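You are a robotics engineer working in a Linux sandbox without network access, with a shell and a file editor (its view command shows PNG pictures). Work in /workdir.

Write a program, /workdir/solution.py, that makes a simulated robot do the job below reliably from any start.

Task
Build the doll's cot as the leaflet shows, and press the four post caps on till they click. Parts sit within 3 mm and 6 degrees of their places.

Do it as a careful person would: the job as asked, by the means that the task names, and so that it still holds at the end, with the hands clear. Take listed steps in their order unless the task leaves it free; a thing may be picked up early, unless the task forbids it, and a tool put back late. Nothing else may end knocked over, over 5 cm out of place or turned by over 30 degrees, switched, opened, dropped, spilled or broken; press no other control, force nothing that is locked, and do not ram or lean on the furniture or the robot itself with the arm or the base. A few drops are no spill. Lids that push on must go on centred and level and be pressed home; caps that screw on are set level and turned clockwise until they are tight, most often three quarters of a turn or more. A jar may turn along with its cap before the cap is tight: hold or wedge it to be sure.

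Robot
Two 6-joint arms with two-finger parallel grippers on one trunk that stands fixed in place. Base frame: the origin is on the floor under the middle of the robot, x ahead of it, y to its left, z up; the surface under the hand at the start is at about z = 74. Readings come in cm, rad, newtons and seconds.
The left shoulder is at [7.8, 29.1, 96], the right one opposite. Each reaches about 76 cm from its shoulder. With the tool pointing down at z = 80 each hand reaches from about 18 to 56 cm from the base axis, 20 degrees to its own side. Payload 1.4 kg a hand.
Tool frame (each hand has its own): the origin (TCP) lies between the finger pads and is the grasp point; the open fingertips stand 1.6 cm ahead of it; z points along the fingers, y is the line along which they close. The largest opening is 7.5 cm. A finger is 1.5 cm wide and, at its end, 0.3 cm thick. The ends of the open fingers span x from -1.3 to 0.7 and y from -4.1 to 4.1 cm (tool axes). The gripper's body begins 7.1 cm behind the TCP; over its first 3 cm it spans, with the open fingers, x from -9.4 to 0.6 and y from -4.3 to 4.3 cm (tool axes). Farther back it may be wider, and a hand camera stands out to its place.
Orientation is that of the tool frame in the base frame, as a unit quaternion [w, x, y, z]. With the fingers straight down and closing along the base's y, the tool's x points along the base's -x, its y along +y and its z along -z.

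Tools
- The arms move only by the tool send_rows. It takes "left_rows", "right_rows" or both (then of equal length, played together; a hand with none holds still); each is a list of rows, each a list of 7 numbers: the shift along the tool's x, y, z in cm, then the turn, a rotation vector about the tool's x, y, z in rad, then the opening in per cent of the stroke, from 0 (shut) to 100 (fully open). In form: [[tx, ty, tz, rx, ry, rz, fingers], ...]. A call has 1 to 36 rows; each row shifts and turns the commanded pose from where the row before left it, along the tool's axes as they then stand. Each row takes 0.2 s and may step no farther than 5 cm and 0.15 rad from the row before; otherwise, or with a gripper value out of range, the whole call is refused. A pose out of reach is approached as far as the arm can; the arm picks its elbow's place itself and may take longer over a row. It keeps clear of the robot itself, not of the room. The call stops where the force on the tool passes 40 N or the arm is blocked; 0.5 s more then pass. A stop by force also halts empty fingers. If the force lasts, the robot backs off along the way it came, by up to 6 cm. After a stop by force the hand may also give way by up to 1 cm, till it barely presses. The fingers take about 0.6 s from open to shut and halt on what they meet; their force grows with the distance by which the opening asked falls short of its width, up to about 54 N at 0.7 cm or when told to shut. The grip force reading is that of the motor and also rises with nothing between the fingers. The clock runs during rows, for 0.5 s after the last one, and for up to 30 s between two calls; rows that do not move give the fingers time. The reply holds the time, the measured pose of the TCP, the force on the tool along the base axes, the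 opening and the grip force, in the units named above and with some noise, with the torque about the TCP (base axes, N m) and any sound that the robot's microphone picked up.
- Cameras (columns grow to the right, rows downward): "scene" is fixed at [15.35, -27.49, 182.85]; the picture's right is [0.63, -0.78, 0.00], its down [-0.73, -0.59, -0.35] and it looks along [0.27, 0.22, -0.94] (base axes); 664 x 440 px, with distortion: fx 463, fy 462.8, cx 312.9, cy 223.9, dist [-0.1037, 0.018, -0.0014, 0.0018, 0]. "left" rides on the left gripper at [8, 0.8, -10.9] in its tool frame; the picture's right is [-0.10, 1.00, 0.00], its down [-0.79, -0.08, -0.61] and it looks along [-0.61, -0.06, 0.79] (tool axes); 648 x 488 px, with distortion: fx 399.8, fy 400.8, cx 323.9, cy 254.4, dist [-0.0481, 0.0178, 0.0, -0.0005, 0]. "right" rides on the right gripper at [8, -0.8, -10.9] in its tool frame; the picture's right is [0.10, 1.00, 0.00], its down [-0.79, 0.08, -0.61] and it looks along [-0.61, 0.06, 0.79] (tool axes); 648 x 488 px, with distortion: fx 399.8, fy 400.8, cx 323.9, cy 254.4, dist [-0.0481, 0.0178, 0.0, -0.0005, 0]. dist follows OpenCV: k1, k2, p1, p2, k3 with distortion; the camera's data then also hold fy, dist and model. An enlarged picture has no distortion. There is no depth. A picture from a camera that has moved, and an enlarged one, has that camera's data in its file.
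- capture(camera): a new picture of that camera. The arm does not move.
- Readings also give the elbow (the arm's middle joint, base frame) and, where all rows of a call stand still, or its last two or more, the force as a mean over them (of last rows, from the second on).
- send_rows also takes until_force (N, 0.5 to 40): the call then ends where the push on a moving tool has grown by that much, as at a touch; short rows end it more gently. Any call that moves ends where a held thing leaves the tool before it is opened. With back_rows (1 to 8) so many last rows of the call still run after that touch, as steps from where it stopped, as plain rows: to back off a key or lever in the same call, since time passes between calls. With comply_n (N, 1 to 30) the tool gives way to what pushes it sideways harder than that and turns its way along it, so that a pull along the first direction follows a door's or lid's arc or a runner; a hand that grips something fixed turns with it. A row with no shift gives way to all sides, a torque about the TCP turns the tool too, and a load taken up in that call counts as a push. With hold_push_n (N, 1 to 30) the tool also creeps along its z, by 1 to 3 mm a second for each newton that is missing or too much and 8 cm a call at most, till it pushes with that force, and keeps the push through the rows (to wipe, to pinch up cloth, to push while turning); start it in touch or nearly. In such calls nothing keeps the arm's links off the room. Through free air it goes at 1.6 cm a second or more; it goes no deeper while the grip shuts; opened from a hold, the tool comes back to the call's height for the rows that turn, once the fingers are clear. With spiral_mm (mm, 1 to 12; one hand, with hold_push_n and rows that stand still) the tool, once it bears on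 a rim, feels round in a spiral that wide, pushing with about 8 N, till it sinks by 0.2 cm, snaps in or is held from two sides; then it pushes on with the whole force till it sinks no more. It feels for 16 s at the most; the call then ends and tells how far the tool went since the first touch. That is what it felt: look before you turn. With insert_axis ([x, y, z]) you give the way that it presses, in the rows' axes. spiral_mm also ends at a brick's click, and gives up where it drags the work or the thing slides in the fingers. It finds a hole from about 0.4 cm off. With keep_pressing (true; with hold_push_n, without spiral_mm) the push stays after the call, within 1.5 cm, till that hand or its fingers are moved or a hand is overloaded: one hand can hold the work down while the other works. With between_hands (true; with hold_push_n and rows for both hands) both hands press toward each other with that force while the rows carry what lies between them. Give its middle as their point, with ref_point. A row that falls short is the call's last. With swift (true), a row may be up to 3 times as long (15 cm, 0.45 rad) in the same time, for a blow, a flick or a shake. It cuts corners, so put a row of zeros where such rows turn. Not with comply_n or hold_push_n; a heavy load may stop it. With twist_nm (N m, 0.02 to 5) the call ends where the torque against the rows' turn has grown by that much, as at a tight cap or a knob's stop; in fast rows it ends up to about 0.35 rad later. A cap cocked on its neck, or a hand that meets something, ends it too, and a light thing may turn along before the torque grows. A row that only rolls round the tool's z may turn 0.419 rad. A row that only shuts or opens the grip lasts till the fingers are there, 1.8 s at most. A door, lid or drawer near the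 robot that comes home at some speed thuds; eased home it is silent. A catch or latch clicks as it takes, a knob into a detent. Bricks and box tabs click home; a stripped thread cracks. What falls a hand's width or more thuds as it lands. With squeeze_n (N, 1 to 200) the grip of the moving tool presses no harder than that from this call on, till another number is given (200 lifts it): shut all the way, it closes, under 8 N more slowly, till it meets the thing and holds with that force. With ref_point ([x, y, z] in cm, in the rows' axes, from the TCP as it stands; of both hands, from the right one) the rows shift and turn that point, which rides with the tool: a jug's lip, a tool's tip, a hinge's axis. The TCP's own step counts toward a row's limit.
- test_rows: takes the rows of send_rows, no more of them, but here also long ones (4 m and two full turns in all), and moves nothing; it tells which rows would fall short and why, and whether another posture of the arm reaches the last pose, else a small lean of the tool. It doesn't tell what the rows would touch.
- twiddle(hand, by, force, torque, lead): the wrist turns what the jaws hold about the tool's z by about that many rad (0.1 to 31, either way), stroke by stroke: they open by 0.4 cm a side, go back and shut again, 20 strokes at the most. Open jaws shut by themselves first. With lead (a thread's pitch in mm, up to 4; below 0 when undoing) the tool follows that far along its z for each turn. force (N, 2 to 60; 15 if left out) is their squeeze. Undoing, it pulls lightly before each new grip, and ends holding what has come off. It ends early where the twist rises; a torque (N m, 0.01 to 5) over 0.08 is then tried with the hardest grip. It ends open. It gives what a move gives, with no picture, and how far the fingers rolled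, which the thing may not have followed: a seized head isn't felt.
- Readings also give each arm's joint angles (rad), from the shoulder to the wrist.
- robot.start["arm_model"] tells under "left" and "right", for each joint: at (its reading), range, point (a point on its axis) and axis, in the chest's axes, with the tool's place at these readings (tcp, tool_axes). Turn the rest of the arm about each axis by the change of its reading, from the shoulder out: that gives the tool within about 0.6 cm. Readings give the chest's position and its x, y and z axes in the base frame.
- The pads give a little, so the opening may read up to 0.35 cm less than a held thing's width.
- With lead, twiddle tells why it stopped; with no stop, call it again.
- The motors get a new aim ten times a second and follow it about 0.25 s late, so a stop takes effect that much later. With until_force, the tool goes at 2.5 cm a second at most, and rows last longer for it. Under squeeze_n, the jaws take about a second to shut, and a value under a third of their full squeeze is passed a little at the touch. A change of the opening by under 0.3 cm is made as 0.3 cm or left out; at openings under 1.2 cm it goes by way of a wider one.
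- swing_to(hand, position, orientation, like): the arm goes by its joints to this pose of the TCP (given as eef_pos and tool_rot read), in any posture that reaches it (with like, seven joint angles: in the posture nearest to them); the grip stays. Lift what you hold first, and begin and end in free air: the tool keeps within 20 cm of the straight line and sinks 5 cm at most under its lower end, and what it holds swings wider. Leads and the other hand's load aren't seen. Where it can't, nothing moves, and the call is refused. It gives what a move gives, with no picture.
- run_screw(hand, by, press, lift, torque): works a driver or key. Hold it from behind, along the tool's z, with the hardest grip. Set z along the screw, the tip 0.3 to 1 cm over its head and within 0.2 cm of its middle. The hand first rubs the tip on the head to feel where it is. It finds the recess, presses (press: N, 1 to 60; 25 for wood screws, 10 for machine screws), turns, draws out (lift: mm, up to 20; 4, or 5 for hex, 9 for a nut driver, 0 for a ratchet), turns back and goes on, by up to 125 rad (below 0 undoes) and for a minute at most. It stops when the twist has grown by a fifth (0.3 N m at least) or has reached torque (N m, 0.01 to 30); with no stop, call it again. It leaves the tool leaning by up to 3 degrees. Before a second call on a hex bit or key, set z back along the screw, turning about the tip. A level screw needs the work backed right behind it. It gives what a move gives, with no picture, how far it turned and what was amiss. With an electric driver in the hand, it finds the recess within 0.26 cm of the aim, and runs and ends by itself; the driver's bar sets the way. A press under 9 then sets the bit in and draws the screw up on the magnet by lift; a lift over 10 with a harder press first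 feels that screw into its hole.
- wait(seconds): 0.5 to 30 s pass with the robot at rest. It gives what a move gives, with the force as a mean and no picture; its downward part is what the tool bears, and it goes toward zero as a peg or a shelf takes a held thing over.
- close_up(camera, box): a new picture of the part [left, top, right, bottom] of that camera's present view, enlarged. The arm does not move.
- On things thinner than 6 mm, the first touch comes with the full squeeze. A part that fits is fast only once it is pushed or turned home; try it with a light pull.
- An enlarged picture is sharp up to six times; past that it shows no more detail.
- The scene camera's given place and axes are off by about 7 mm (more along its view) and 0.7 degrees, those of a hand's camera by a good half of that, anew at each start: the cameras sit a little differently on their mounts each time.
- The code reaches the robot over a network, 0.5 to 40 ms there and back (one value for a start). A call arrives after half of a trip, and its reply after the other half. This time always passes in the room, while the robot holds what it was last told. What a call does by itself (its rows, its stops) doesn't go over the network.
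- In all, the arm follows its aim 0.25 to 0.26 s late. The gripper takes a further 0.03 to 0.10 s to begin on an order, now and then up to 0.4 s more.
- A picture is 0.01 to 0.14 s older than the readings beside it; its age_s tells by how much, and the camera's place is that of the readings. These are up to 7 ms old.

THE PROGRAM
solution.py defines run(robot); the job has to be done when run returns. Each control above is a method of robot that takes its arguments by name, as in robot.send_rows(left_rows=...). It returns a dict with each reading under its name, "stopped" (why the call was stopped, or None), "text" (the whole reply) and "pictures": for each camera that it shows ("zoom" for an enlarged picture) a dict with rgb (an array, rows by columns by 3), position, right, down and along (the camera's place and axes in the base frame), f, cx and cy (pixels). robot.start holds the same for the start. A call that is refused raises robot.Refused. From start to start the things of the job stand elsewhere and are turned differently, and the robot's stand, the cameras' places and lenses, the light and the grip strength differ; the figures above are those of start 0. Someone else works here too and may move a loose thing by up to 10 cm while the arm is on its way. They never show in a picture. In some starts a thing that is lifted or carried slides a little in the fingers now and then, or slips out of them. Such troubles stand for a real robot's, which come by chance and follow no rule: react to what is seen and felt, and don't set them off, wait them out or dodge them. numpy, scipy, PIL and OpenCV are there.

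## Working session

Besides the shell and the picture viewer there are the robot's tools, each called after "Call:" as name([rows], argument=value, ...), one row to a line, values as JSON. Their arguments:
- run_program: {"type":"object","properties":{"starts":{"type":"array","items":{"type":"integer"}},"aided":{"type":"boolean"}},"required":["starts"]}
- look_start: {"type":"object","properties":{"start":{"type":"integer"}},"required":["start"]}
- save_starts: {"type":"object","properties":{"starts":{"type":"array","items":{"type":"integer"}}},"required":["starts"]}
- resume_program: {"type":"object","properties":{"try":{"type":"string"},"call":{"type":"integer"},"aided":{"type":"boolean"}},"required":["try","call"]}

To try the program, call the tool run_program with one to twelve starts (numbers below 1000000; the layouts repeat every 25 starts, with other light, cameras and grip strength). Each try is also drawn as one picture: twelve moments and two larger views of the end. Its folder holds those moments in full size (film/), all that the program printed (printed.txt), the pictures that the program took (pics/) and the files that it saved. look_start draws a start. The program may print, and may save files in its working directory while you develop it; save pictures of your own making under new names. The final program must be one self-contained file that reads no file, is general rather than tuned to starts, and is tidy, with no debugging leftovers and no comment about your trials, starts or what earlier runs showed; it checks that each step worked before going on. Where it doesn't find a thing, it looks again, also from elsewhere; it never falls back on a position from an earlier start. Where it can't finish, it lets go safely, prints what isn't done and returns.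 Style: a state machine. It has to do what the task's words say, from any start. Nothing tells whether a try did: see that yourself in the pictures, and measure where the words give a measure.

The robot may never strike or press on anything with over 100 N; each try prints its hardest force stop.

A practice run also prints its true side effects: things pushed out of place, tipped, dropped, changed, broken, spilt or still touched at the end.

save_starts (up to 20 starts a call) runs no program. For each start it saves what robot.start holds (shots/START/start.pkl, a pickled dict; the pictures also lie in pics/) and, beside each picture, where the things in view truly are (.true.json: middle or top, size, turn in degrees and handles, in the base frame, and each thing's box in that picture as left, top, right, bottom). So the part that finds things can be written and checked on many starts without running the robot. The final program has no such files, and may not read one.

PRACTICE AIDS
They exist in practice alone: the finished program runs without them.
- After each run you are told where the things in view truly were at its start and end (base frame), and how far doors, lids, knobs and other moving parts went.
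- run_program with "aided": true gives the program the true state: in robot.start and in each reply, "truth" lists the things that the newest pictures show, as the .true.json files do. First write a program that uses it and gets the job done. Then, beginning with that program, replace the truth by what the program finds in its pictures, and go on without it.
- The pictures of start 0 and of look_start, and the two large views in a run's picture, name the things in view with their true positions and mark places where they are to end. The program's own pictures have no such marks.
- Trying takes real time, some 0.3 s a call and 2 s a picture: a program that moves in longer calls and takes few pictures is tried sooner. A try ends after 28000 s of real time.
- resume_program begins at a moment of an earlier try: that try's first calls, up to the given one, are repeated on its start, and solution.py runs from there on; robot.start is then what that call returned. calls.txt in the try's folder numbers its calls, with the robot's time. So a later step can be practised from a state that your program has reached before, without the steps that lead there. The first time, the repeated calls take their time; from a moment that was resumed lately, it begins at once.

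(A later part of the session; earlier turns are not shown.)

```bash
cd /workdir && cat src/f_arm.py src/g_sight.py
```

```text
# ---------------------------------------------------------------- moving an arm

STIFFNESS = np.array([6500.0, 7100.0, 7400.0, 1500.0, 1500.0, 1200.0])  # N cm for each rad that a joint trails
FRICTION = np.radians([0.25, 0.6, 0.5, 0.35, 0.4, 0.4])  # how far a moving joint trails, as a first guess
RELUCTANCE = np.array([12.0, 3.0, 3.0, 0.5, 0.5, 0.3])  # small corrections are left to the wrist, which has less play
NO_FORCE = np.zeros(3), np.zeros(3)


class Trouble(Exception):
    """A step did not work as it should."""


class Link:
    """The robot and its newest readings."""

    def __init__(self, robot):
        self.robot, self.readings = robot, robot.start

    def call(self, control, **arguments):
        try:
            self.readings = getattr(self.robot, control)(**arguments)
        except self.robot.Refused as refusal:
            raise Trouble(f"{control} was refused: {refusal}") from None
        return self.readings


def eased(length):
    """Shares of a way, one for each row, that start and end gently and never step by more than 1 / length."""
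    rows = max(math.ceil(length * math.pi / 2), math.ceil(3 * math.sqrt(length)), 1)
    return (1 - np.cos(np.arange(1, rows + 1) * math.pi / rows)) / 2


class Arm:
    """One soft arm. `q` and `aim` are joint angles as read and as commanded; poses are true ones.

    `effort` is a force, and the point of the tool where it acts, that the arm keeps up while it moves.
    """

    def __init__(self, link, calibration, hand):
        self.link, self.calibration, self.hand = link, calibration, hand
        self.aim, self.friction, self.grip, self.effort = self.q, FRICTION.copy(), 100.0, NO_FORCE
        self.ways = np.zeros(6)  # how each joint last moved, as long as it is still pulled that way

    def reading(self, name):
        return self.link.readings[f"{self.hand}_{name}"]

    @property
    def q(self):
        w, x, y, z = self.reading("tool_rot")
        return inverse(self.hand, pose(Rotation.from_quat([x, y, z, w]).as_matrix(), self.reading("eef_pos")))

    @property
    def pose(self):
        return self.pose_at(self.q)

    @property
    def opening(self):
        return self.reading("opening")

    def limbs(self):
        """The hand and the forearm, as things to keep clear of."""
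        elbow, wrist = chain(self.hand, self.q)[0][2:4]
        along = unit(wrist - elbow)
        side = unit(np.cross((0, 0, 1), along))
        return [Thing(HAND, self.pose), Thing(FOREARM_TUBE, pose(np.c_[side, np.cross(along, side), along], elbow))]

    def pose_at(self, q):
        return self.calibration.tool(self.hand, q)

    def solve(self, T):
        return self.calibration.solve(self.hand, T)

    def strain(self, q, force, point):
        """How far the aim has to lie beyond the joints for a point of the tool to exert a force."""
        return jacobian(self.hand, q, apply(forward(self.hand, q), point))[:3].T @ force / STIFFNESS

    @property
    def lead(self):
        return self.aim - self.q - self.strain(self.q, *self.effort)

    def send(self, aims, still=0, **options):
        """Commands these joint angles in turn, then stands still for some rows. Returns the robot's words."""
        rows, last = [], forward(self.hand, self.aim)
        for T in forward(self.hand, np.clip(np.reshape(aims, (-1, 6)), JOINT_LOW, JOINT_HIGH)):
            step = to_vec(inv(last) @ T)
            count = max(1, math.ceil(max(norm(step[:3]) / 4.5, norm(step[3:]) / 0.14)))
            stops = [between(last, T, i / count) for i in range(count + 1)]
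            rows += [[*map(float, to_vec(inv(a) @ b)), self.grip] for a, b in zip(stops, stops[1:])]
            last = T
        rows += [[0.0] * 6 + [self.grip]] * still
        words, was = "", self.q
        for first in range(0, len(rows), 36):
            reply = self.link.call("send_rows", **{f"{self.hand}_rows": rows[first:first + 36]}, **options)
            words += reply["text"]
            if reply["stopped"] or "out of reach" in reply["text"]:
                self.find_aim()
                raise Trouble(f"the {self.hand} arm {reply['stopped'] or 'fell short'}")
        aim, went = inverse(self.hand, last), self.q - was
        self.ways = np.where(abs(aim - self.aim) < 1e-4, self.ways, np.sign(went) * (abs(went) > 6e-4) * (went * (aim - self.q) > 0))
        self.aim = aim
        return words

    def find_aim(self):
        """After a stop the commanded pose is unknown: commands the pose where the tool is."""
        self.aim, self.ways = self.q, np.zeros(6)
        self.link.call("swing_to", hand=self.hand, position=self.reading("eef_pos"), orientation=self.reading("tool_rot"),
                       like=self.reading("joint angles"))

    def follow(self, path, still=0, free=True):
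        """Runs through these joint angles; each joint is led by as much as its friction makes it trail."""
        aims, lead, last, run = [], np.clip(self.lead, -self.friction, self.friction), self.q, np.zeros(6)
        for q in path:
            run = np.where((q - last) * run >= 0, run, 0) + q - last
            lead = np.where(abs(run) > 0.001, np.sign(run) * self.friction, lead)
            aims.append(q + lead + self.strain(q, *self.effort))
            last = q
        words = self.send(aims, still)
        if free and self.effort is NO_FORCE:
            trailed = np.clip(self.lead * np.sign(run), 0, 0.02)
            self.friction += 0.35 * (trailed - self.friction) * (abs(run) > 0.008)
        return words

    def swing(self, postures, speed=3.0):
        """Goes by the joints through these postures, at most `speed` cm a row."""
        path, last = [], self.q
        for q in postures:
            step = to_vec(inv(forward(self.hand, last)) @ forward(self.hand, q))
            length = max(norm(step[:3]), 28 * norm(step[3:]), 28 * abs(q - last).max()) / speed
            path += [last + share * (q - last) for share in eased(length)]
            last = q
        return self.follow(path, still=1)

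    def glide(self, goal, speed=1.5, still=1, free=True):
        """Takes the tool along a straight line."""
        start = self.pose
        step = to_vec(inv(start) @ goal)
        shares = eased(max(norm(step[:3]), 20 * norm(step[3:])) / speed)
        return self.follow(self.solve(np.array([between(start, goal, share) for share in shares])), still, free)

    def miss(self, goal, point, lever):
        """How far a point of the tool is from its place at the goal, and the turn that is left times a lever."""
        now = self.pose
        return np.r_[apply(goal, point) - apply(now, point), lever * rotvec(goal @ inv(now))]

    def creep(self, goal, point, lever):
        """One small step to a pose. A joint that turns back first has its friction to cross."""
        J = jacobian(self.hand, self.q, apply(self.pose, point)) * np.repeat([1, lever], 3)[:, None]
        step = np.linalg.solve(J.T @ J + np.diag(RELUCTANCE ** 2), J.T @ self.miss(goal, point, lever))
        way = np.sign(step) * (abs(step) * np.linalg.norm(J, axis=0) > 0.02)
        slack = np.maximum(self.friction - self.lead * way, 0) * (way != self.ways)
        return self.send([self.aim + abs(way) * step + 0.8 * way * slack], still=1)

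    def settle(self, goal, point=(0, 0, 0), lever=6.0, within=0.1, tries=4):
        for _ in range(tries):
            if norm(self.miss(goal, point, lever)) < within:
                break
            self.creep(goal, point, lever)

    def press(self, force, point, rows=3):
        """Adds a force, exerted at a point of the tool, to what the arm does now."""
        extra = self.strain(self.q, force, point)
        return self.send([self.aim + extra * (i + 1) / rows for i in range(rows)], still=2)

    def relax(self):
        """Takes the push off what the tool touches, so that it stays put when it comes free."""
        self.effort = NO_FORCE
        self.send([(self.aim + self.q) / 2, self.q], still=1)

    def set_opening(self, opening):
        self.grip = float(np.clip(100 * opening / FULL_OPENING, 0, 100))
        return self.send([], still=2)


# ---------------------------------------------------------------- finding things

# How freely things are fitted: shifts in cm and turns in rad, in the room's axes or, in a hand, the tool's.
ON_TABLE = np.array([1.0, 1.0, 0.25, 0.006, 0.006, 0.1])
IN_PLACE = np.array([0.05, 0.05, 0.4, 0.03, 0.03, 0.01])
IN_HAND = np.array([0.12, 0.06, 0.12, 0.012, 0.01, 0.012])
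SLID = np.array([0.6, 0.06, 0.6, 0.012, 0.12, 0.012])
FRAME_FLOOR = [0.02] * 3 + [0.001] * 3
FINGER_FLOOR = [0.03, 0.03, 0.04, 0.01, 0.01, 0.01]


def nudged(T, x):
    """The pose shifted along, and turned about, the room's axes."""
    return shift(*(T[:3, 3] + x[:3])) @ turn(*x[3:]) @ pose(T[:3, :3])


class View:
    """A picture from a hand's camera, with the readings of that moment."""

    def __init__(self, calibration, hand, q, opening, picture):
        self.calibration, self.hand, self.q, self.opening, self.picture = calibration, hand, q, opening, picture

    @property
    def camera(self):
        return self.calibration.camera(self.hand, self.q)

    def fingers(self):
        return hand_scene(self.calibration.mount(self.hand), self.opening)

    def scene(self, things):
        back = inv(self.camera)
        return [(thing.kind.body, back @ thing.pose) for thing in things] + self.fingers()

    def ground(self, rays, height):
        """Where rays of the camera meet a level plane, and how far off that is."""
        camera = self.camera
        rays = rays @ camera[:3, :3].T
        distance = (height - camera[2, 3]) / np.minimum(rays[..., 2], -0.05)
        return camera[:3, 3] + rays * distance[..., None], distance


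class Sight:
    """The kit's things and where the pictures show them. A thing whose root has no place is not found yet."""

    def __init__(self, link, calibration):
        self.link, self.calibration, self.greys = link, calibration, {hand: [] for hand in SIDE}
        self.frame, stand, rack = Thing(FRAME), Thing(STAND), Thing(RACK)
        self.kit = [self.frame, Thing(LEAFLET), *(Thing(kind) for kind in [RAIL] * 2 + [SLAT] * 3 + [CAP] * 4), stand, rack]
        self.kit += [Thing(SPINDLE, place, stand) for place in STAND_PLACES]
        self.kit += [Thing(kind, place, rack) for kind, place in RACK_PLACES.items()]

    def known(self, but=()):
        return [thing for thing in self.kit if thing.root.place is not None and thing not in but]

    def missing(self):
        return [thing for thing in self.kit if thing.place is None]

    def group(self, root):
        return [root] + [thing for thing in self.kit if thing.parent is root]

    def look(self, arm):
        greys = self.greys[arm.hand]
        picture = Picture(self.link.robot.capture(camera=arm.hand)["pictures"][arm.hand])
        if len(greys) < 7:
            greys.append(picture.grey)
        picture.grey = np.median(greys, axis=0)
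        return View(self.calibration, arm.hand, arm.q, arm.opening, picture)

    # ---- the camera's seat on the hand

    def learn_mount(self, views):
        """Finds the open fingers in the mean of some views, where all else is blurred."""
        hand, calibration, picture = views[0].hand, self.calibration, copy.copy(views[0].picture)
        picture.rgb, picture.masks = np.mean([view.picture.rgb for view in views], axis=0), {}
        for view in views:
            view.picture.grey = picture.grey = views[-1].picture.grey
        tool = inv(calibration.mount(hand))

        def scene_at(T):
            return hand_scene(inv(T), views[0].opening)

        scene = scene_at(tool)
        outlines = [Outline(picture, scene, i) for i in range(2)]
        points = np.vstack([apply(scene[o.index][1], o.points) for o in outlines])[::2]
        across = np.vstack([o.across for o in outlines])[::2].astype(np.float32)
        shifts = np.array(list(itertools.product(*[np.arange(-0.8, 0.81, 0.06)] * 2, np.arange(-1.05, 1.1, 0.15))))
        pixels, dark = picture.project(points + shifts[:, None]).astype(np.float32), picture.mask(METAL, 1)
        inner, outer = (cv2.remap(dark, pixels + d * across, None, cv2.INTER_LINEAR) for d in (-2, 2))
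        first = shift(*shifts[np.tanh(2 * (inner - outer)).mean(1).argmax()]) @ tool
        fit = calibration.fit(picture, lambda x: inv(calibration.mount(hand, x)), scene_at, FINGER_FLOOR, (5, 3, 2), first, 2)
        if not fit.good(100, 0.4, 0.1):
            raise Trouble(f"the {hand} camera does not show its fingers")
        calibration.learn(fit)

    # ---- the frame

    def fit_frame(self, view, first):
        calibration, others = self.calibration, self.known(but=[self.frame])
        rails = [thing for thing in others if thing.kind is RAIL and thing.parent is self.frame]
        others = rails + [thing for thing in others if thing not in rails]
        held = view.scene([thing for thing in others if isinstance(thing.parent, Arm)])
        around = [(thing.kind.body, inv(self.frame.pose) @ thing.pose) for thing in others if not isinstance(thing.parent, Arm)]
        return calibration.fit(view.picture, lambda x: inv(calibration.camera(view.hand, view.q, x)) @ calibration.frame(x),
                               lambda T: [(FRAME.body, T)] + [(body, T @ place) for body, place in around] + held,
                               FRAME_FLOOR, (10, 6, 3, 2), first, 1 + len(rails))

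    def frame_guesses(self, view, wide):
        """Poses of the frame before the camera, the likeliest first, and whether the frame would have moved."""
        if self.frame.place is not None:
            yield None, False
            scene = view.scene([self.frame] + self.known(but=[self.frame]))
            first = slide(view.picture, scene, rolls=np.linspace(-0.08, 0.08, 5))[0] @ scene[0][1]
            yield first, False
            yield first, True
        if wide:
            for T in self.guesses(view, self.frame):
                scene = [(FRAME.body, inv(view.camera) @ T)] + view.fingers()
                yield slide(view.picture, scene, 20, np.linspace(-0.1, 0.1, 7))[0] @ scene[0][1], True

    def sight_frame(self, view, wide=False):
        """Finds the frame in a view and learns from it. Returns the fit, or None."""
        calibration, was = self.calibration, self.frame.place
        calibration.renew_play(view.hand, view.q)
        before = calibration.x.copy(), calibration.P.copy()
        for first, anew in self.frame_guesses(view, wide):
            if anew:
                T = view.camera @ first
                if was is not None and abs(wrap(yaw_of(T) - yaw_of(was))) > math.pi / 2:
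                    first, T = first @ turn(z=math.pi), T @ turn(z=math.pi)
                calibration.put_frame(T, 3.0)
                self.frame.place = calibration.frame()
            fit = self.fit_frame(view, first)
            if fit.good(200 if anew else 100, 0.55 if anew else 0.5) and norm(fit.x) < 6:
                calibration.learn(fit)
                self.frame.place = calibration.frame()
                return fit
            (calibration.x, calibration.P), self.frame.place = (v.copy() for v in before), was
        return None

    # ---- loose things

    def seeds(self, view, root):
        """Places on the table where a view shows the thing's colour and nothing known accounts for it."""
        kind, picture = root.kind, view.picture
        if kind is LEAFLET:
            return [self.frame.pose[:2, 3] + [behind, 0] for behind in (16, 26, 36)], 10.0
        free = ~picture.cover(view.scene(self.known(but=self.group(root))), 4)
        v, u = np.nonzero((picture.mask(kind.material, 4)[:free.shape[0], :free.shape[1]] > 0.6) & free)
        level = TABLE + min(kind.height / 2, 5)
        points, distance = view.ground(picture.rays(4 * np.c_[u, v] + 1.5), level)
        area = (4 / picture.f[0]) ** 2 * distance ** 3 / (view.camera[2, 3] - level)
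        cell, seeds = max(3.0, 0.6 * kind.half.max()), []
        cells = np.floor(points[:, :2] / cell)
        for one in np.unique(cells[(distance < 85) & (points[:, 0] > 8)], axis=0):
            inside = (cells == one).all(1)
            if area[inside].sum() > min(0.5 * kind.half.prod(), 0.12 * cell ** 2):
                seeds.append((area[inside].sum(), points[inside, :2].mean(0)))
        return [seed for _, seed in sorted(seeds, key=lambda s: -s[0])[:24]], cell

    def guesses(self, view, root):
        """Poses at which the thing's outline lies on its colours, best first."""
        members = [(thing.kind.body, np.eye(4) if thing is root else thing.place) for thing in self.group(root)]
        members, back, fingers = members[:1] if root is self.frame else members, inv(view.camera), view.fingers()
        kind, middle = root.kind, np.array([0, 0, min(root.kind.height / 2, 5)])
        period = 2 * math.pi if kind is RACK else kind.symmetry
        yaws = np.linspace(-0.3, 0.3, 9) if kind is LEAFLET else np.arange(0, period + 0.01, min(1.7 / kind.half.max(), 0.3))

        def slid(T, reach):
            was = apply(back @ T, middle)
            M, score = slide(view.picture, [(body, back @ T @ place) for body, place in members] + fingers,
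                             view.picture.f[0] * reach / norm(was), shrink=4, tracked=len(members))
            return score, flat(*view.ground(unit(apply(M, was)), TABLE + middle[2])[0][:2], TABLE, yaw_of(T))

        seeds, reach = self.seeds(view, root)
        found = []
        for seed in seeds:
            T = max((slid(flat(*seed, TABLE, yaw), reach) for yaw in yaws), key=lambda guess: guess[0])[1]
            found.append(max((slid(T @ turn(z=d), 2.0) for d in (-0.08, -0.04, 0, 0.04, 0.08)), key=lambda guess: guess[0]))
        return [T for score, T in sorted(found, key=lambda guess: -guess[0])[:4] if score > 0.2]

    def fit_loose(self, view, root, reaches=(10, 6, 3, 2)):
        """Fits a thing on the table, with all that stands in it."""
        group, back, start = self.group(root), inv(view.camera), root.pose
        members = [(thing.kind.body, inv(start) @ thing.pose) for thing in group]
        start, rest = flat(*start[:2, 3], TABLE, yaw_of(start)), view.scene(self.known(but=group))

        def scene_of(x):
            T = back @ nudged(start, x)
            return [(body, T @ place) for body, place in members] + rest

        fit = Fit(view.picture, scene_of, ON_TABLE, reaches, len(members))
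        fit.pose = nudged(start, fit.x)
        return fit

    def agreement(self, views, root):
        """The share of the thing's outline that all the views confirm."""
        group = self.group(root)
        scenes = [(view.picture, view.scene(group + self.known(but=group))) for view in views]
        found = np.concatenate([Outline(picture, scene, i, most=100).search(3).found
                                for picture, scene in scenes for i in range(len(group))])
        return found.sum() / (len(found) + 10)

    def overlaps(self, root):
        waist = skin_balls(root.kind, np.eye(4)) * [1, 1, 0, 0] + [0, 0, min(root.kind.height / 2, 1.2), 0]
        return root.kind is not LEAFLET and clearance(root.pose, waist, self.known(but=self.group(root)))[0] < -0.35

    def find(self, root, views):
        """Searches the views for a thing that has no place."""
        for view in views:
            for T in self.guesses(view, root):
                root.place = T
                fit = self.fit_loose(view, root)
                root.place = fit.pose
                if fit.good(30, 0.35 if root.kind is LEAFLET else 0.6) and not self.overlaps(root) and self.agreement(views, root) > 0.45:
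                    return fit
            root.place = None
        return None

    def sight_loose(self, view, root):
        """Finds a thing on the table anew, where it was or elsewhere in the view."""
        was, group = root.place, self.group(root)
        scene = view.scene(group + self.known(but=group))
        for reach in (0, 50):
            if reach:
                middle = apply(slide(view.picture, scene, reach, tracked=len(group))[0] @ scene[0][1], (0, 0, root.kind.height / 2))
                root.place = flat(*view.ground(unit(middle), TABLE + root.kind.height / 2)[0][:2], TABLE, yaw_of(was))
            fit = self.fit_loose(view, root, (16, 10, 6, 3, 2))
            if fit.good(30, 0.6, 0.3):
                root.place = fit.pose
                return fit
        root.place = None
        return self.find(root, [view])

    def nearest_first(self, views, point):
        """The views that have a point well inside their picture."""
        seen = [(apply(inv(view.camera), point), view) for view in views]
        return [view for at, view in sorted(seen, key=lambda s: norm(s[0])) if at[2] > 5 and view.picture.inside(view.picture.project(at), 25)]

    def take_stock(self, views):
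        """Finds what has no place yet, and places the rest anew. Tells whether the frame is among them."""
        if self.frame.place is None:
            views = sorted(views, key=lambda view: -view.picture.mask(WOOD, 4).sum())
            first = next((view for view in views if self.sight_frame(view, wide=True)), None)
            if first is None:
                return False
            for view in sorted(views, key=lambda view: view.hand != first.hand):
                if view is not first:
                    self.sight_frame(view)
        for root in self.kit[1:]:
            if root.parent is None and (root.place is not None or self.find(root, views)):
                for view in self.nearest_first(views, apply(root.pose, (0, 0, root.kind.height / 2)))[:4]:
                    fit = self.fit_loose(view, root)
                    if fit.good(30, 0.6, 0.4):
                        root.place = fit.pose
                        break
        return True

    # ---- parts in a hand or in the frame

    def fit_placed(self, view, part):
        start, back, rest = part.pose, inv(view.camera), view.scene(self.known(but=[part]))
        return Fit(view.picture, lambda x: [(part.kind.body, back @ nudged(start, x))] + rest, IN_PLACE, (8, 4, 2))

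    def sight_held(self, view, part):
        """Finds how a part lies between the fingers. `belief` is what was known before: a place and its spread."""
        tool, rest = inv(view.camera) @ part.parent.pose, view.scene(self.known(but=[part]))
        for (start, spread), reaches in ((part.belief, (8, 4, 2)), ((part.place, np.diag(SLID)), (30, 18, 10, 6, 3, 2))):
            fit = Fit(view.picture, lambda u: [(part.kind.body, tool @ from_vec(spread @ u) @ start)] + rest, np.ones(6), reaches)
            if fit.good(25, 0.5, 0.15) and norm(fit.x) < 4.5:
                part.place = from_vec(spread @ fit.x) @ start
                if view.hand != part.parent.hand or start is not part.belief[0]:
                    doubt = spread @ np.linalg.inv(fit.info) @ spread.T + np.diag(IN_HAND / 4) ** 2
                    part.belief = part.place, np.linalg.cholesky(doubt)
                return fit
        return None
```

```bash
cd /workdir && cat src/h_route.py src/i_plan.py src/m_job.py
```

```text
# ---------------------------------------------------------------- ways through the room

LEAST_ROOM = 0.8  # how near a planned pose may come to the arm's limits


def azimuth(hand, point):
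    return math.atan2(point[1] - shoulder(hand)[1], point[0] - shoulder(hand)[0])


def fan_pose(hand, heading, radius=24.0, height=100.0, pitch=0.0):
    """A pose high over the near part of the table, facing away from the shoulder."""
    return tool_pose((*shoulder(hand)[:2] + radius * np.array([math.cos(heading), math.sin(heading)]), height), heading, pitch)


def rest_pose(hand):
    return fan_pose(hand, -0.45 * SIDE[hand])


def gaps(poses, balls, things, enough=4.0):
    return np.minimum(clearance(poses, balls, things, enough), height_over_table(poses, balls))


def viewpoints(arm, target, distances):
    """Poses in reach from which the hand's camera looks down at a point, past its fingers."""
    poses = []
    for swerve, pitch, distance in itertools.product(np.linspace(-1.5, 1.5, 11), (-0.2, 0.0, 0.2, 0.4, 0.6), distances):
        T = tool_pose((0, 0, 0), azimuth(arm.hand, target) + swerve, pitch)
        poses.append(shift(*target - apply(T @ MOUNT[arm.hand], distance * unit((0, -0.2, 1)))) @ T)
    poses = np.array(poses)
    return poses[room(arm.solve(poses)) > 1.5]


def escapes(hand, T):
    """Poses above and behind a pose, where a way may begin or end."""
    inward, back = -unit((T[:3, 3] - shoulder(hand)) * [1, 1, 0]), unit(T[:3, 0] * [1, 1, 0] - T[:3, 2] * [1, 1, 0])
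    poses = []
    for height, way in itertools.product((0, 2.5, 5, 9, 14, 19), (0 * back, 4 * inward, 10 * inward, 18 * inward, 5 * back, 12 * back)):
        away = moved(T, way + [0, 0, height])
        poses += [away, nudged(away, np.r_[0, 0, 0, 0.35 * np.cross((0, 0, 1), inward)])]
    return poses[2:]


def route(arm, goal, balls, things):
    """Postures on the way to a pose, the goal's too, such that moves by the joints keep the balls clear of the things."""
    hand = arm.hand
    fan = [fan_pose(hand, SIDE[hand] * heading, *rest) for heading in (-0.5, -0.1, 0.3, 0.7, 1.0)
           for rest in ((22, 101, 0.0), (30, 107, 0.45))]
    poses = np.array([arm.pose, goal, *escapes(hand, arm.pose), *escapes(hand, goal), *fan])
    q, free = arm.solve(poses), gaps(poses, balls, things)
    marks = (np.array([(0, 0, 0, 1), (-9, 0, -9, 1), (9, 0, -11, 1), (0, 12, 0, 1)]) @ poses.transpose(0, 2, 1))[..., :3]
    apart = np.linalg.norm(marks[:, None] - marks, axis=-1).max(-1)

    @functools.cache
    def passable(a, b, margin):
        """The margin is waived near the ends, as far as they are close to something themselves."""
        stops = arm.pose_at(np.linspace(q[a], q[b], 2 + int(apart[a, b] / min(margin, 1.5))))
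        funnels = [free[end] - 0.2 + 0.15 * np.linalg.norm(stops[:, :3, 3] - poses[end, :3, 3], axis=1) for end in (0, 1)]
        return (gaps(stops, balls, things, margin) >= np.minimum(np.minimum(*funnels), margin)).all()

    for margin in (2.5, 1.3, 0.6):
        usable = (room(q) > LEAST_ROOM) & (free >= np.minimum(margin, free[:2].min() - 0.1))
        usable[:2] = True
        cost = (apart + 4.0) * np.outer(usable, usable)
        for _ in range(250):
            before, path = csgraph.dijkstra(cost, indices=0, return_predecessors=True)[1], [1]
            if before[1] < 0:
                break
            while path[0]:
                path.insert(0, before[path[0]])
            blocked = next((leg for leg in zip(path, path[1:]) if not passable(*leg, margin)), None)
            if blocked is None:
                return q[path[1:]]
            cost[blocked] = 0
    raise Trouble(f"the {hand} arm finds no free way")


# ---------------------------------------------------------------- grasps and places

LEAST_GAP = 0.2  # between a hand and what it passes on its way straight up or down
HALF_TURNS, ALL_ROUND = (0.0, math.pi), np.arange(16) * math.pi / 8
ACROSS = math.pi / 2


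class Slot:
    """A part's place in the frame. What guides the part begins `entry` higher up."""

    def __init__(self, kinds, x, y, z, entry):
        self.kinds, self.place, self.entry = kinds, shift(x, y, z), entry
        self.heights = np.linspace(0, entry + 1.5, 2 + int(entry / 2))


BOARDS = (HEADBOARD, FOOTBOARD)
STEPS = [[Slot((SLAT,), x, 0, 3.8, 1.2) for x in (-6.8, 0, 6.8)],
         [Slot(BOARDS, s * POST_X, 0, RAIL_TOP, POST_TOP - RAIL_TOP) for s in BOTH],
         [Slot((SPINDLE,), x, s * POST_Y, RAIL_TOP - TENON, TENON) for s in BOTH for x in HOLES_X],
         [Slot((RAIL,), 0, s * POST_Y, POST_TOP, PIN_TOP - POST_TOP) for s in BOTH],
         [Slot((CAP,), sx * POST_X, sy * POST_Y, 14.9, PIN_TOP - 14.9) for sx in BOTH for sy in BOTH]]
SLOTS = [slot for step in STEPS for slot in step]


class Grasps:
    """The ways to hold a kind of thing: poses[shape, turn] is the tool's pose in the thing's axes.

    A shape is (place, heading, pitch, width, cost); the turns are those that leave the thing as it was.
    """

    def __init__(self, shapes, turns, lift, spare):
        self.poses = np.array([[turn(z=t) @ tool_pose(*shape[:3]) for t in turns] for shape in shapes])
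        self.widths, self.costs = np.array([shape[3:] for shape in shapes]).T
        self.heights, self.spare = np.linspace(0, lift, 3), spare


def tip_drop(pitch):
    """How far the fingertips reach below the TCP."""
    return max(z * math.cos(pitch) + max(front * math.sin(pitch), back * math.sin(pitch)) for z, front, back, _, _ in FINGER_SECTIONS[:2])


def board_grasps(kind):
    profile = kind.body.corners[kind.body.corners[:, 2] > 1]
    tops = {y: profile[abs(profile[:, 1] - y).argmin(), 2] for y in (0, -1.9, -3.8)}
    return Grasps([((0, y, top - 0.9), ACROSS, p, 0.6, 0.08 * abs(y) + 0.5 * abs(p - 0.3))
                   for y, top in tops.items() for p in np.arange(0, 1.3, 0.15)], HALF_TURNS, 4.0, 0.9)


PITCHES = np.arange(0, 0.8, 0.15)
GRASPS = {
    SLAT: Grasps([((0, -y, 0.15 + tip_drop(p)), ACROSS, p, 3.6, 0.1 * y + p) for y in (0, 1.5, 3) for p in PITCHES], HALF_TURNS, 4.0, 0.8),
    RAIL: Grasps([((-x, 0, 0.2 + tip_drop(p)), 0, p, 2.2, 0.15 * x + p) for x in (0, 2.3, 4.6) for p in PITCHES], HALF_TURNS, 4.0, 0.8),
    HEADBOARD: board_grasps(HEADBOARD),
    FOOTBOARD: board_grasps(FOOTBOARD),
    SPINDLE: Grasps([((0, 0, 9.0 - 1.5 * p), 0, p, 1.24, 1.5 * p) for p in np.arange(0, 0.95, 0.15)], ALL_ROUND, 3.5, 0.8),
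    CAP: Grasps([((0, 0, 0.3 + tip_drop(p)), 0, p, 2.3, 1.5 * p) for p in PITCHES], ALL_ROUND, 4.0, 0.9),
    FRAME: Grasps([((x, s * 5.9, 2.65 + tip_drop(p)), 0, p, 3.2, 0.1 * abs(x) + p) for s in BOTH for x in (-5, -3, 0, 3) for p in (0.1, 0.3, 0.5)]
                  + [((s * POST_X, -1.5, 2.65 + tip_drop(p)), ACROSS, p, 2.2, 1.5 + p) for s in BOTH for p in (0.2, 0.4)], HALF_TURNS, 4.0, 0.9)}
RELEASE = 0.45  # how far each finger backs off to let go


def reach_costs(arm, poses, heights):
    """How awkward each pose and the way straight up from it is for an arm; infinite where it is out of reach."""
    q = arm.solve(np.array([raised(poses, height) for height in (heights[0], heights[-1])]))
    reach = room(q).min(0)
    return np.where(reach > LEAST_ROOM, 2.5 / np.maximum(reach, LEAST_ROOM) + 0.1 * q[0, ..., 5] ** 2, np.inf)


def gap_costs(hand, poses, heights, openings, things, wanted=True):
    """How tight the room for the hand is at poses[shape, turn] and on the way up; infinite where it would touch."""
    gap, wanted = np.zeros(poses.shape[:2]), np.broadcast_to(wanted, poses.shape[:2])
    for opening in np.unique(openings):
        some, balls = wanted & (openings == opening)[:, None], hand_balls(hand, opening)
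        if some.any():
            stack = [raised(poses[some], height) for height in heights]
            gap[some] = clearance(stack, balls, things, 2.0).reshape(len(heights), -1).min(0) * (height_over_table(poses[some], balls) > 0)
    return np.where(gap > LEAST_GAP, 0.5 / np.maximum(gap, LEAST_GAP), np.inf)


def grasp_costs(arm, kind, place, things, heights=None):
    """The cost of each grasp of a thing at this place: to take it, or with `heights` to put it there."""
    grasps = GRASPS[kind]
    openings = grasps.widths + 2 * (grasps.spare if heights is None else RELEASE)
    poses, heights = place @ grasps.poses, grasps.heights if heights is None else heights
    costs = reach_costs(arm, poses, heights)
    return costs + gap_costs(arm.hand, poses, heights, openings, things, np.isfinite(costs))


class Transfer:
    """The best plan for an arm to take a thing and put it somewhere, from the costs of the grasps at both ends.

    `target` is where the thing ends: in the frame's axes if it goes into a slot, else in the room's.
    """

    def __init__(self, arm, thing, taking, putting, target, slot=None):
        grasps = GRASPS[thing.kind]
        costs = grasps.costs + taking.min(1) + putting.min(1)
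        shape = costs.argmin()
        self.arm, self.thing, self.slot, self.cost = arm, thing, slot, costs[shape]
        self.grasp = grasps.poses[shape, taking[shape].argmin()]
        self.target = target @ grasps.poses[shape, putting[shape].argmin()] @ inv(self.grasp)
        self.width, self.spare, self.lift = grasps.widths[shape], grasps.spare, grasps.heights[-1]


def cheapest(plans):
    return min((plan for plan in plans if np.isfinite(plan.cost)), key=lambda plan: plan.cost, default=None)


# ---------------------------------------------------------------- the job

SURVEY = {"left": (-0.9, -0.6, -0.3, 0.0, 0.3), "right": (0.9, 0.55, 0.2, -0.1, -0.4, -0.7)}  # headings
CALIBRATION_VIEWS = 4


class Job:
    """The state machine: each state does one step and returns the next state."""

    def __init__(self, robot):
        self.link, self.calibration = Link(robot), Calibration()
        self.arms = {hand: Arm(self.link, self.calibration, hand) for hand in SIDE}
        self.sight = Sight(self.link, self.calibration)
        self.frame, self.filled, self.plan, self.skipped = self.sight.frame, {}, None, set()

    # ---- getting about

    def other(self, arm):
        return next(other for other in self.arms.values() if other is not arm)

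    def load(self, arm):
        return [thing for thing in self.sight.kit if arm in (thing.parent, thing.root.parent)]

    def obstacles(self, arm, but=()):
        """All that the hand has to keep clear of."""
        return self.sight.known(but=[*but, *self.load(arm)]) + self.other(arm).limbs() + [Thing(TRUNK, shift(-2, 0, TABLE))]

    def travel(self, arm, goal):
        balls = np.vstack([hand_balls(arm.hand, arm.opening)] + [skin_balls(thing.kind, inv(arm.pose) @ thing.pose) for thing in self.load(arm)])
        arm.swing(route(arm, goal, balls, self.obstacles(arm)))

    def rest(self, arm):
        if norm(arm.pose[:3, 3] - rest_pose(arm.hand)[:3, 3]) > 4:
            self.travel(arm, rest_pose(arm.hand))

    def free_viewpoints(self, arm, target, distances):
        poses = viewpoints(arm, target, distances)
        if self.sight.missing():
            poses = poses[poses[:, 2, 3] > 96]
        return poses[gaps(poses, hand_balls(arm.hand, arm.opening), self.obstacles(arm)) > 3] if len(poses) else poses

    # ---- states

    def survey(self):
        """Each hand looks over its side of the table."""
        for arm in self.arms.values():
            arm.find_aim()
            self.rest(arm)
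        views = []
        for hand, arm in self.arms.items():
            own = []
            for i, heading in enumerate(SURVEY[hand]):
                self.travel(arm, fan_pose(hand, heading, *((26, 105, 0.3) if i % 2 else (20, 100, 0.0))))
                own.append(self.sight.look(arm))
            self.rest(arm)
            self.sight.learn_mount(own)
            views += own
        self.views = views
        if not self.sight.take_stock(views):
            raise Trouble("the frame is not in sight")
        return self.calibrate

    def calibrate(self):
        """Each hand looks at the frame from several sides, which tells how the hand truly lies."""
        for hand, arm in self.arms.items():
            poses = self.free_viewpoints(arm, apply(self.frame.pose, (0, 0, 6)), (26, 33, 41, 50, 60))
            postures = arm.solve(poses)
            taken = [view.q for view in self.views if view.hand == hand]
            for _ in range(CALIBRATION_VIEWS):
                novelty = np.linalg.norm((postures[:, None] - taken) * [1, 1, 1, 1, 1, 0.5], axis=2).min(1)
                self.travel(arm, poses[novelty.argmax()])
                taken.append(arm.q)
                self.views.append(self.sight.look(arm))
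                self.sight.sight_frame(self.views[-1], wide=True)
            self.rest(arm)
        self.sight.take_stock(self.views)
        self.views = []
        return self.choose

    def spare_parts(self, slot):
        return [thing for thing in self.sight.known() if thing.kind in slot.kinds and thing.parent is not self.frame]

    def direct_plan(self, slot):
        plans = []
        for arm in self.arms.values():
            puttings = {kind: grasp_costs(arm, kind, self.frame.pose @ slot.place, self.sight.known(), slot.heights) for kind in slot.kinds}
            for part in self.spare_parts(slot):
                if np.isfinite(puttings[part.kind]).any():
                    taking = grasp_costs(arm, part.kind, part.pose, self.sight.known(but=[part]))
                    plans.append(Transfer(arm, part, taking, puttings[part.kind], slot.place, slot))
        return cheapest(plans)

    def choose(self):
        for step in STEPS:
            slots = [slot for slot in step if slot not in self.filled and slot not in self.skipped]
            for slot in sorted(slots, key=lambda slot: -apply(self.frame.pose, slot.place[:3, 3])[0]):
                self.plan = self.direct_plan(slot)
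                if self.plan:
                    return self.take
                self.skipped.add(slot)
        return None

    def take(self):
        plan = self.plan
        arm, thing = plan.arm, plan.thing
        self.rest(self.other(arm))
        arm.set_opening(plan.width + 2 * plan.spare)
        was = thing.pose
        self.travel(arm, raised(was @ plan.grasp, plan.lift))
        if not self.sight.sight_loose(self.sight.look(arm), thing.root):
            raise Trouble(f"the {thing.kind.name} is gone")
        change = to_vec(inv(was) @ thing.pose)
        if norm(change[:3]) > 1.5 or norm(change[3:]) > 0.2:
            return self.choose
        goal = thing.pose @ plan.grasp
        arm.glide(raised(goal, 2.5))
        arm.glide(raised(goal, 0.4))
        arm.settle(goal, within=0.12, tries=3)
        dbg("grasp miss", arm.miss(goal, (0, 0, 0), 6), "change", change)
        arm.set_opening(plan.width + 0.3)
        arm.set_opening(0)
        dbg("opening", arm.opening, plan.width)
        if not -0.5 < arm.opening - plan.width < 0.3:
            raise Trouble(f"the fingers missed the {thing.kind.name}")
        off = to_vec(inv(arm.pose) @ goal) * [1, 0, 1, 0, 1, 0]
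        thing.place, thing.parent = from_vec(off) @ inv(plan.grasp), arm
        thing.belief = thing.place, np.diag(IN_HAND)
        arm.glide(raised(arm.pose, plan.lift), free=False)
        return self.insert

    def aim_at(self, plan, height):
        """The tool's pose that has the held part so high above its place."""
        return raised(self.frame.pose @ plan.target, height) @ inv(plan.thing.place)

    def offset(self, plan):
        """Where the held part's foot is, in the axes of its place."""
        return (inv(self.frame.pose @ plan.target) @ plan.thing.pose)[:3, 3]

    def sight_both(self, arm, part):
        view = self.sight.look(arm)
        if not self.sight.sight_frame(view, wide=True):
            raise Trouble("the frame is out of sight")
        if not self.sight.sight_held(view, part):
            raise Trouble(f"the {part.kind.name} is not seen in the hand")

    def insert(self):
        plan = self.plan
        arm, part, entry = plan.arm, plan.thing, plan.slot.entry
        lever = max(6.0, part.kind.half.max())
        self.travel(arm, self.aim_at(plan, entry + 1.5))
        for attempt in range(5):
            self.sight_both(arm, part)
            for look in range(3):
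                foot = part.place[:3, 3]
                height = self.offset(plan)[2]
                for stop in np.arange(entry + 0.5, height - 0.3, 0.5)[::-1]:
                    arm.creep(self.aim_at(plan, stop), foot, lever)
                arm.settle(self.aim_at(plan, entry + 0.5), foot, lever, 0.07)
                before = arm.miss(self.aim_at(plan, entry + 0.5), foot, lever)
                self.sight_both(arm, part)
                miss = arm.miss(self.aim_at(plan, entry + 0.5), part.place[:3, 3], lever)
                dbg("miss", before, "seen", miss)
                if norm(miss[:2]) < 0.12:
                    break
            foot = part.place[:3, 3]
            for stop in (0.3, 0.1, -0.15):
                arm.creep(self.aim_at(plan, entry + stop), foot, lever)
                dbg("  creep", self.offset(plan) - [0, 0, entry])
            arm.glide(raised(arm.pose, -0.5), free=False)
            dbg("  glide", self.offset(plan) - [0, 0, entry])
            arm.press((0, 0, -4), foot)
            dbg("  press", self.offset(plan) - [0, 0, entry])
            if self.offset(plan)[2] < entry - 0.45:
                break
            arm.relax()
            arm.glide(self.aim_at(plan, entry + 1.2), free=False)
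        else:
            raise Trouble(f"the {part.kind.name} does not go in")
        arm.glide(raised(arm.pose, -max(self.offset(plan)[2], 0)), speed=0.8, free=False)
        dbg("  down", self.offset(plan))
        for force in (5, 5, 5, 5, 5) if part.kind is CAP else (4, 4):
            words = arm.press((0, 0, -force), foot)
            dbg("  home", self.offset(plan), arm.reading("ft_force"))
            if "click" in words or part.kind is not CAP and self.offset(plan)[2] < 0.1:
                break
        arm.relax()
        arm.set_opening(plan.width + 2 * RELEASE)
        part.place, part.parent = plan.target, self.frame
        self.filled[plan.slot] = part
        arm.glide(raised(arm.pose, 3.0))
        view = self.sight.look(arm)
        self.sight.sight_frame(view)
        fit = self.sight.fit_placed(view, part)
        dbg("placed", fit.count, round(fit.share, 2), fit.x)
        return self.choose


def run(robot):
    job = Job(robot)
    state = job.survey
    while state:
        state = state()
```

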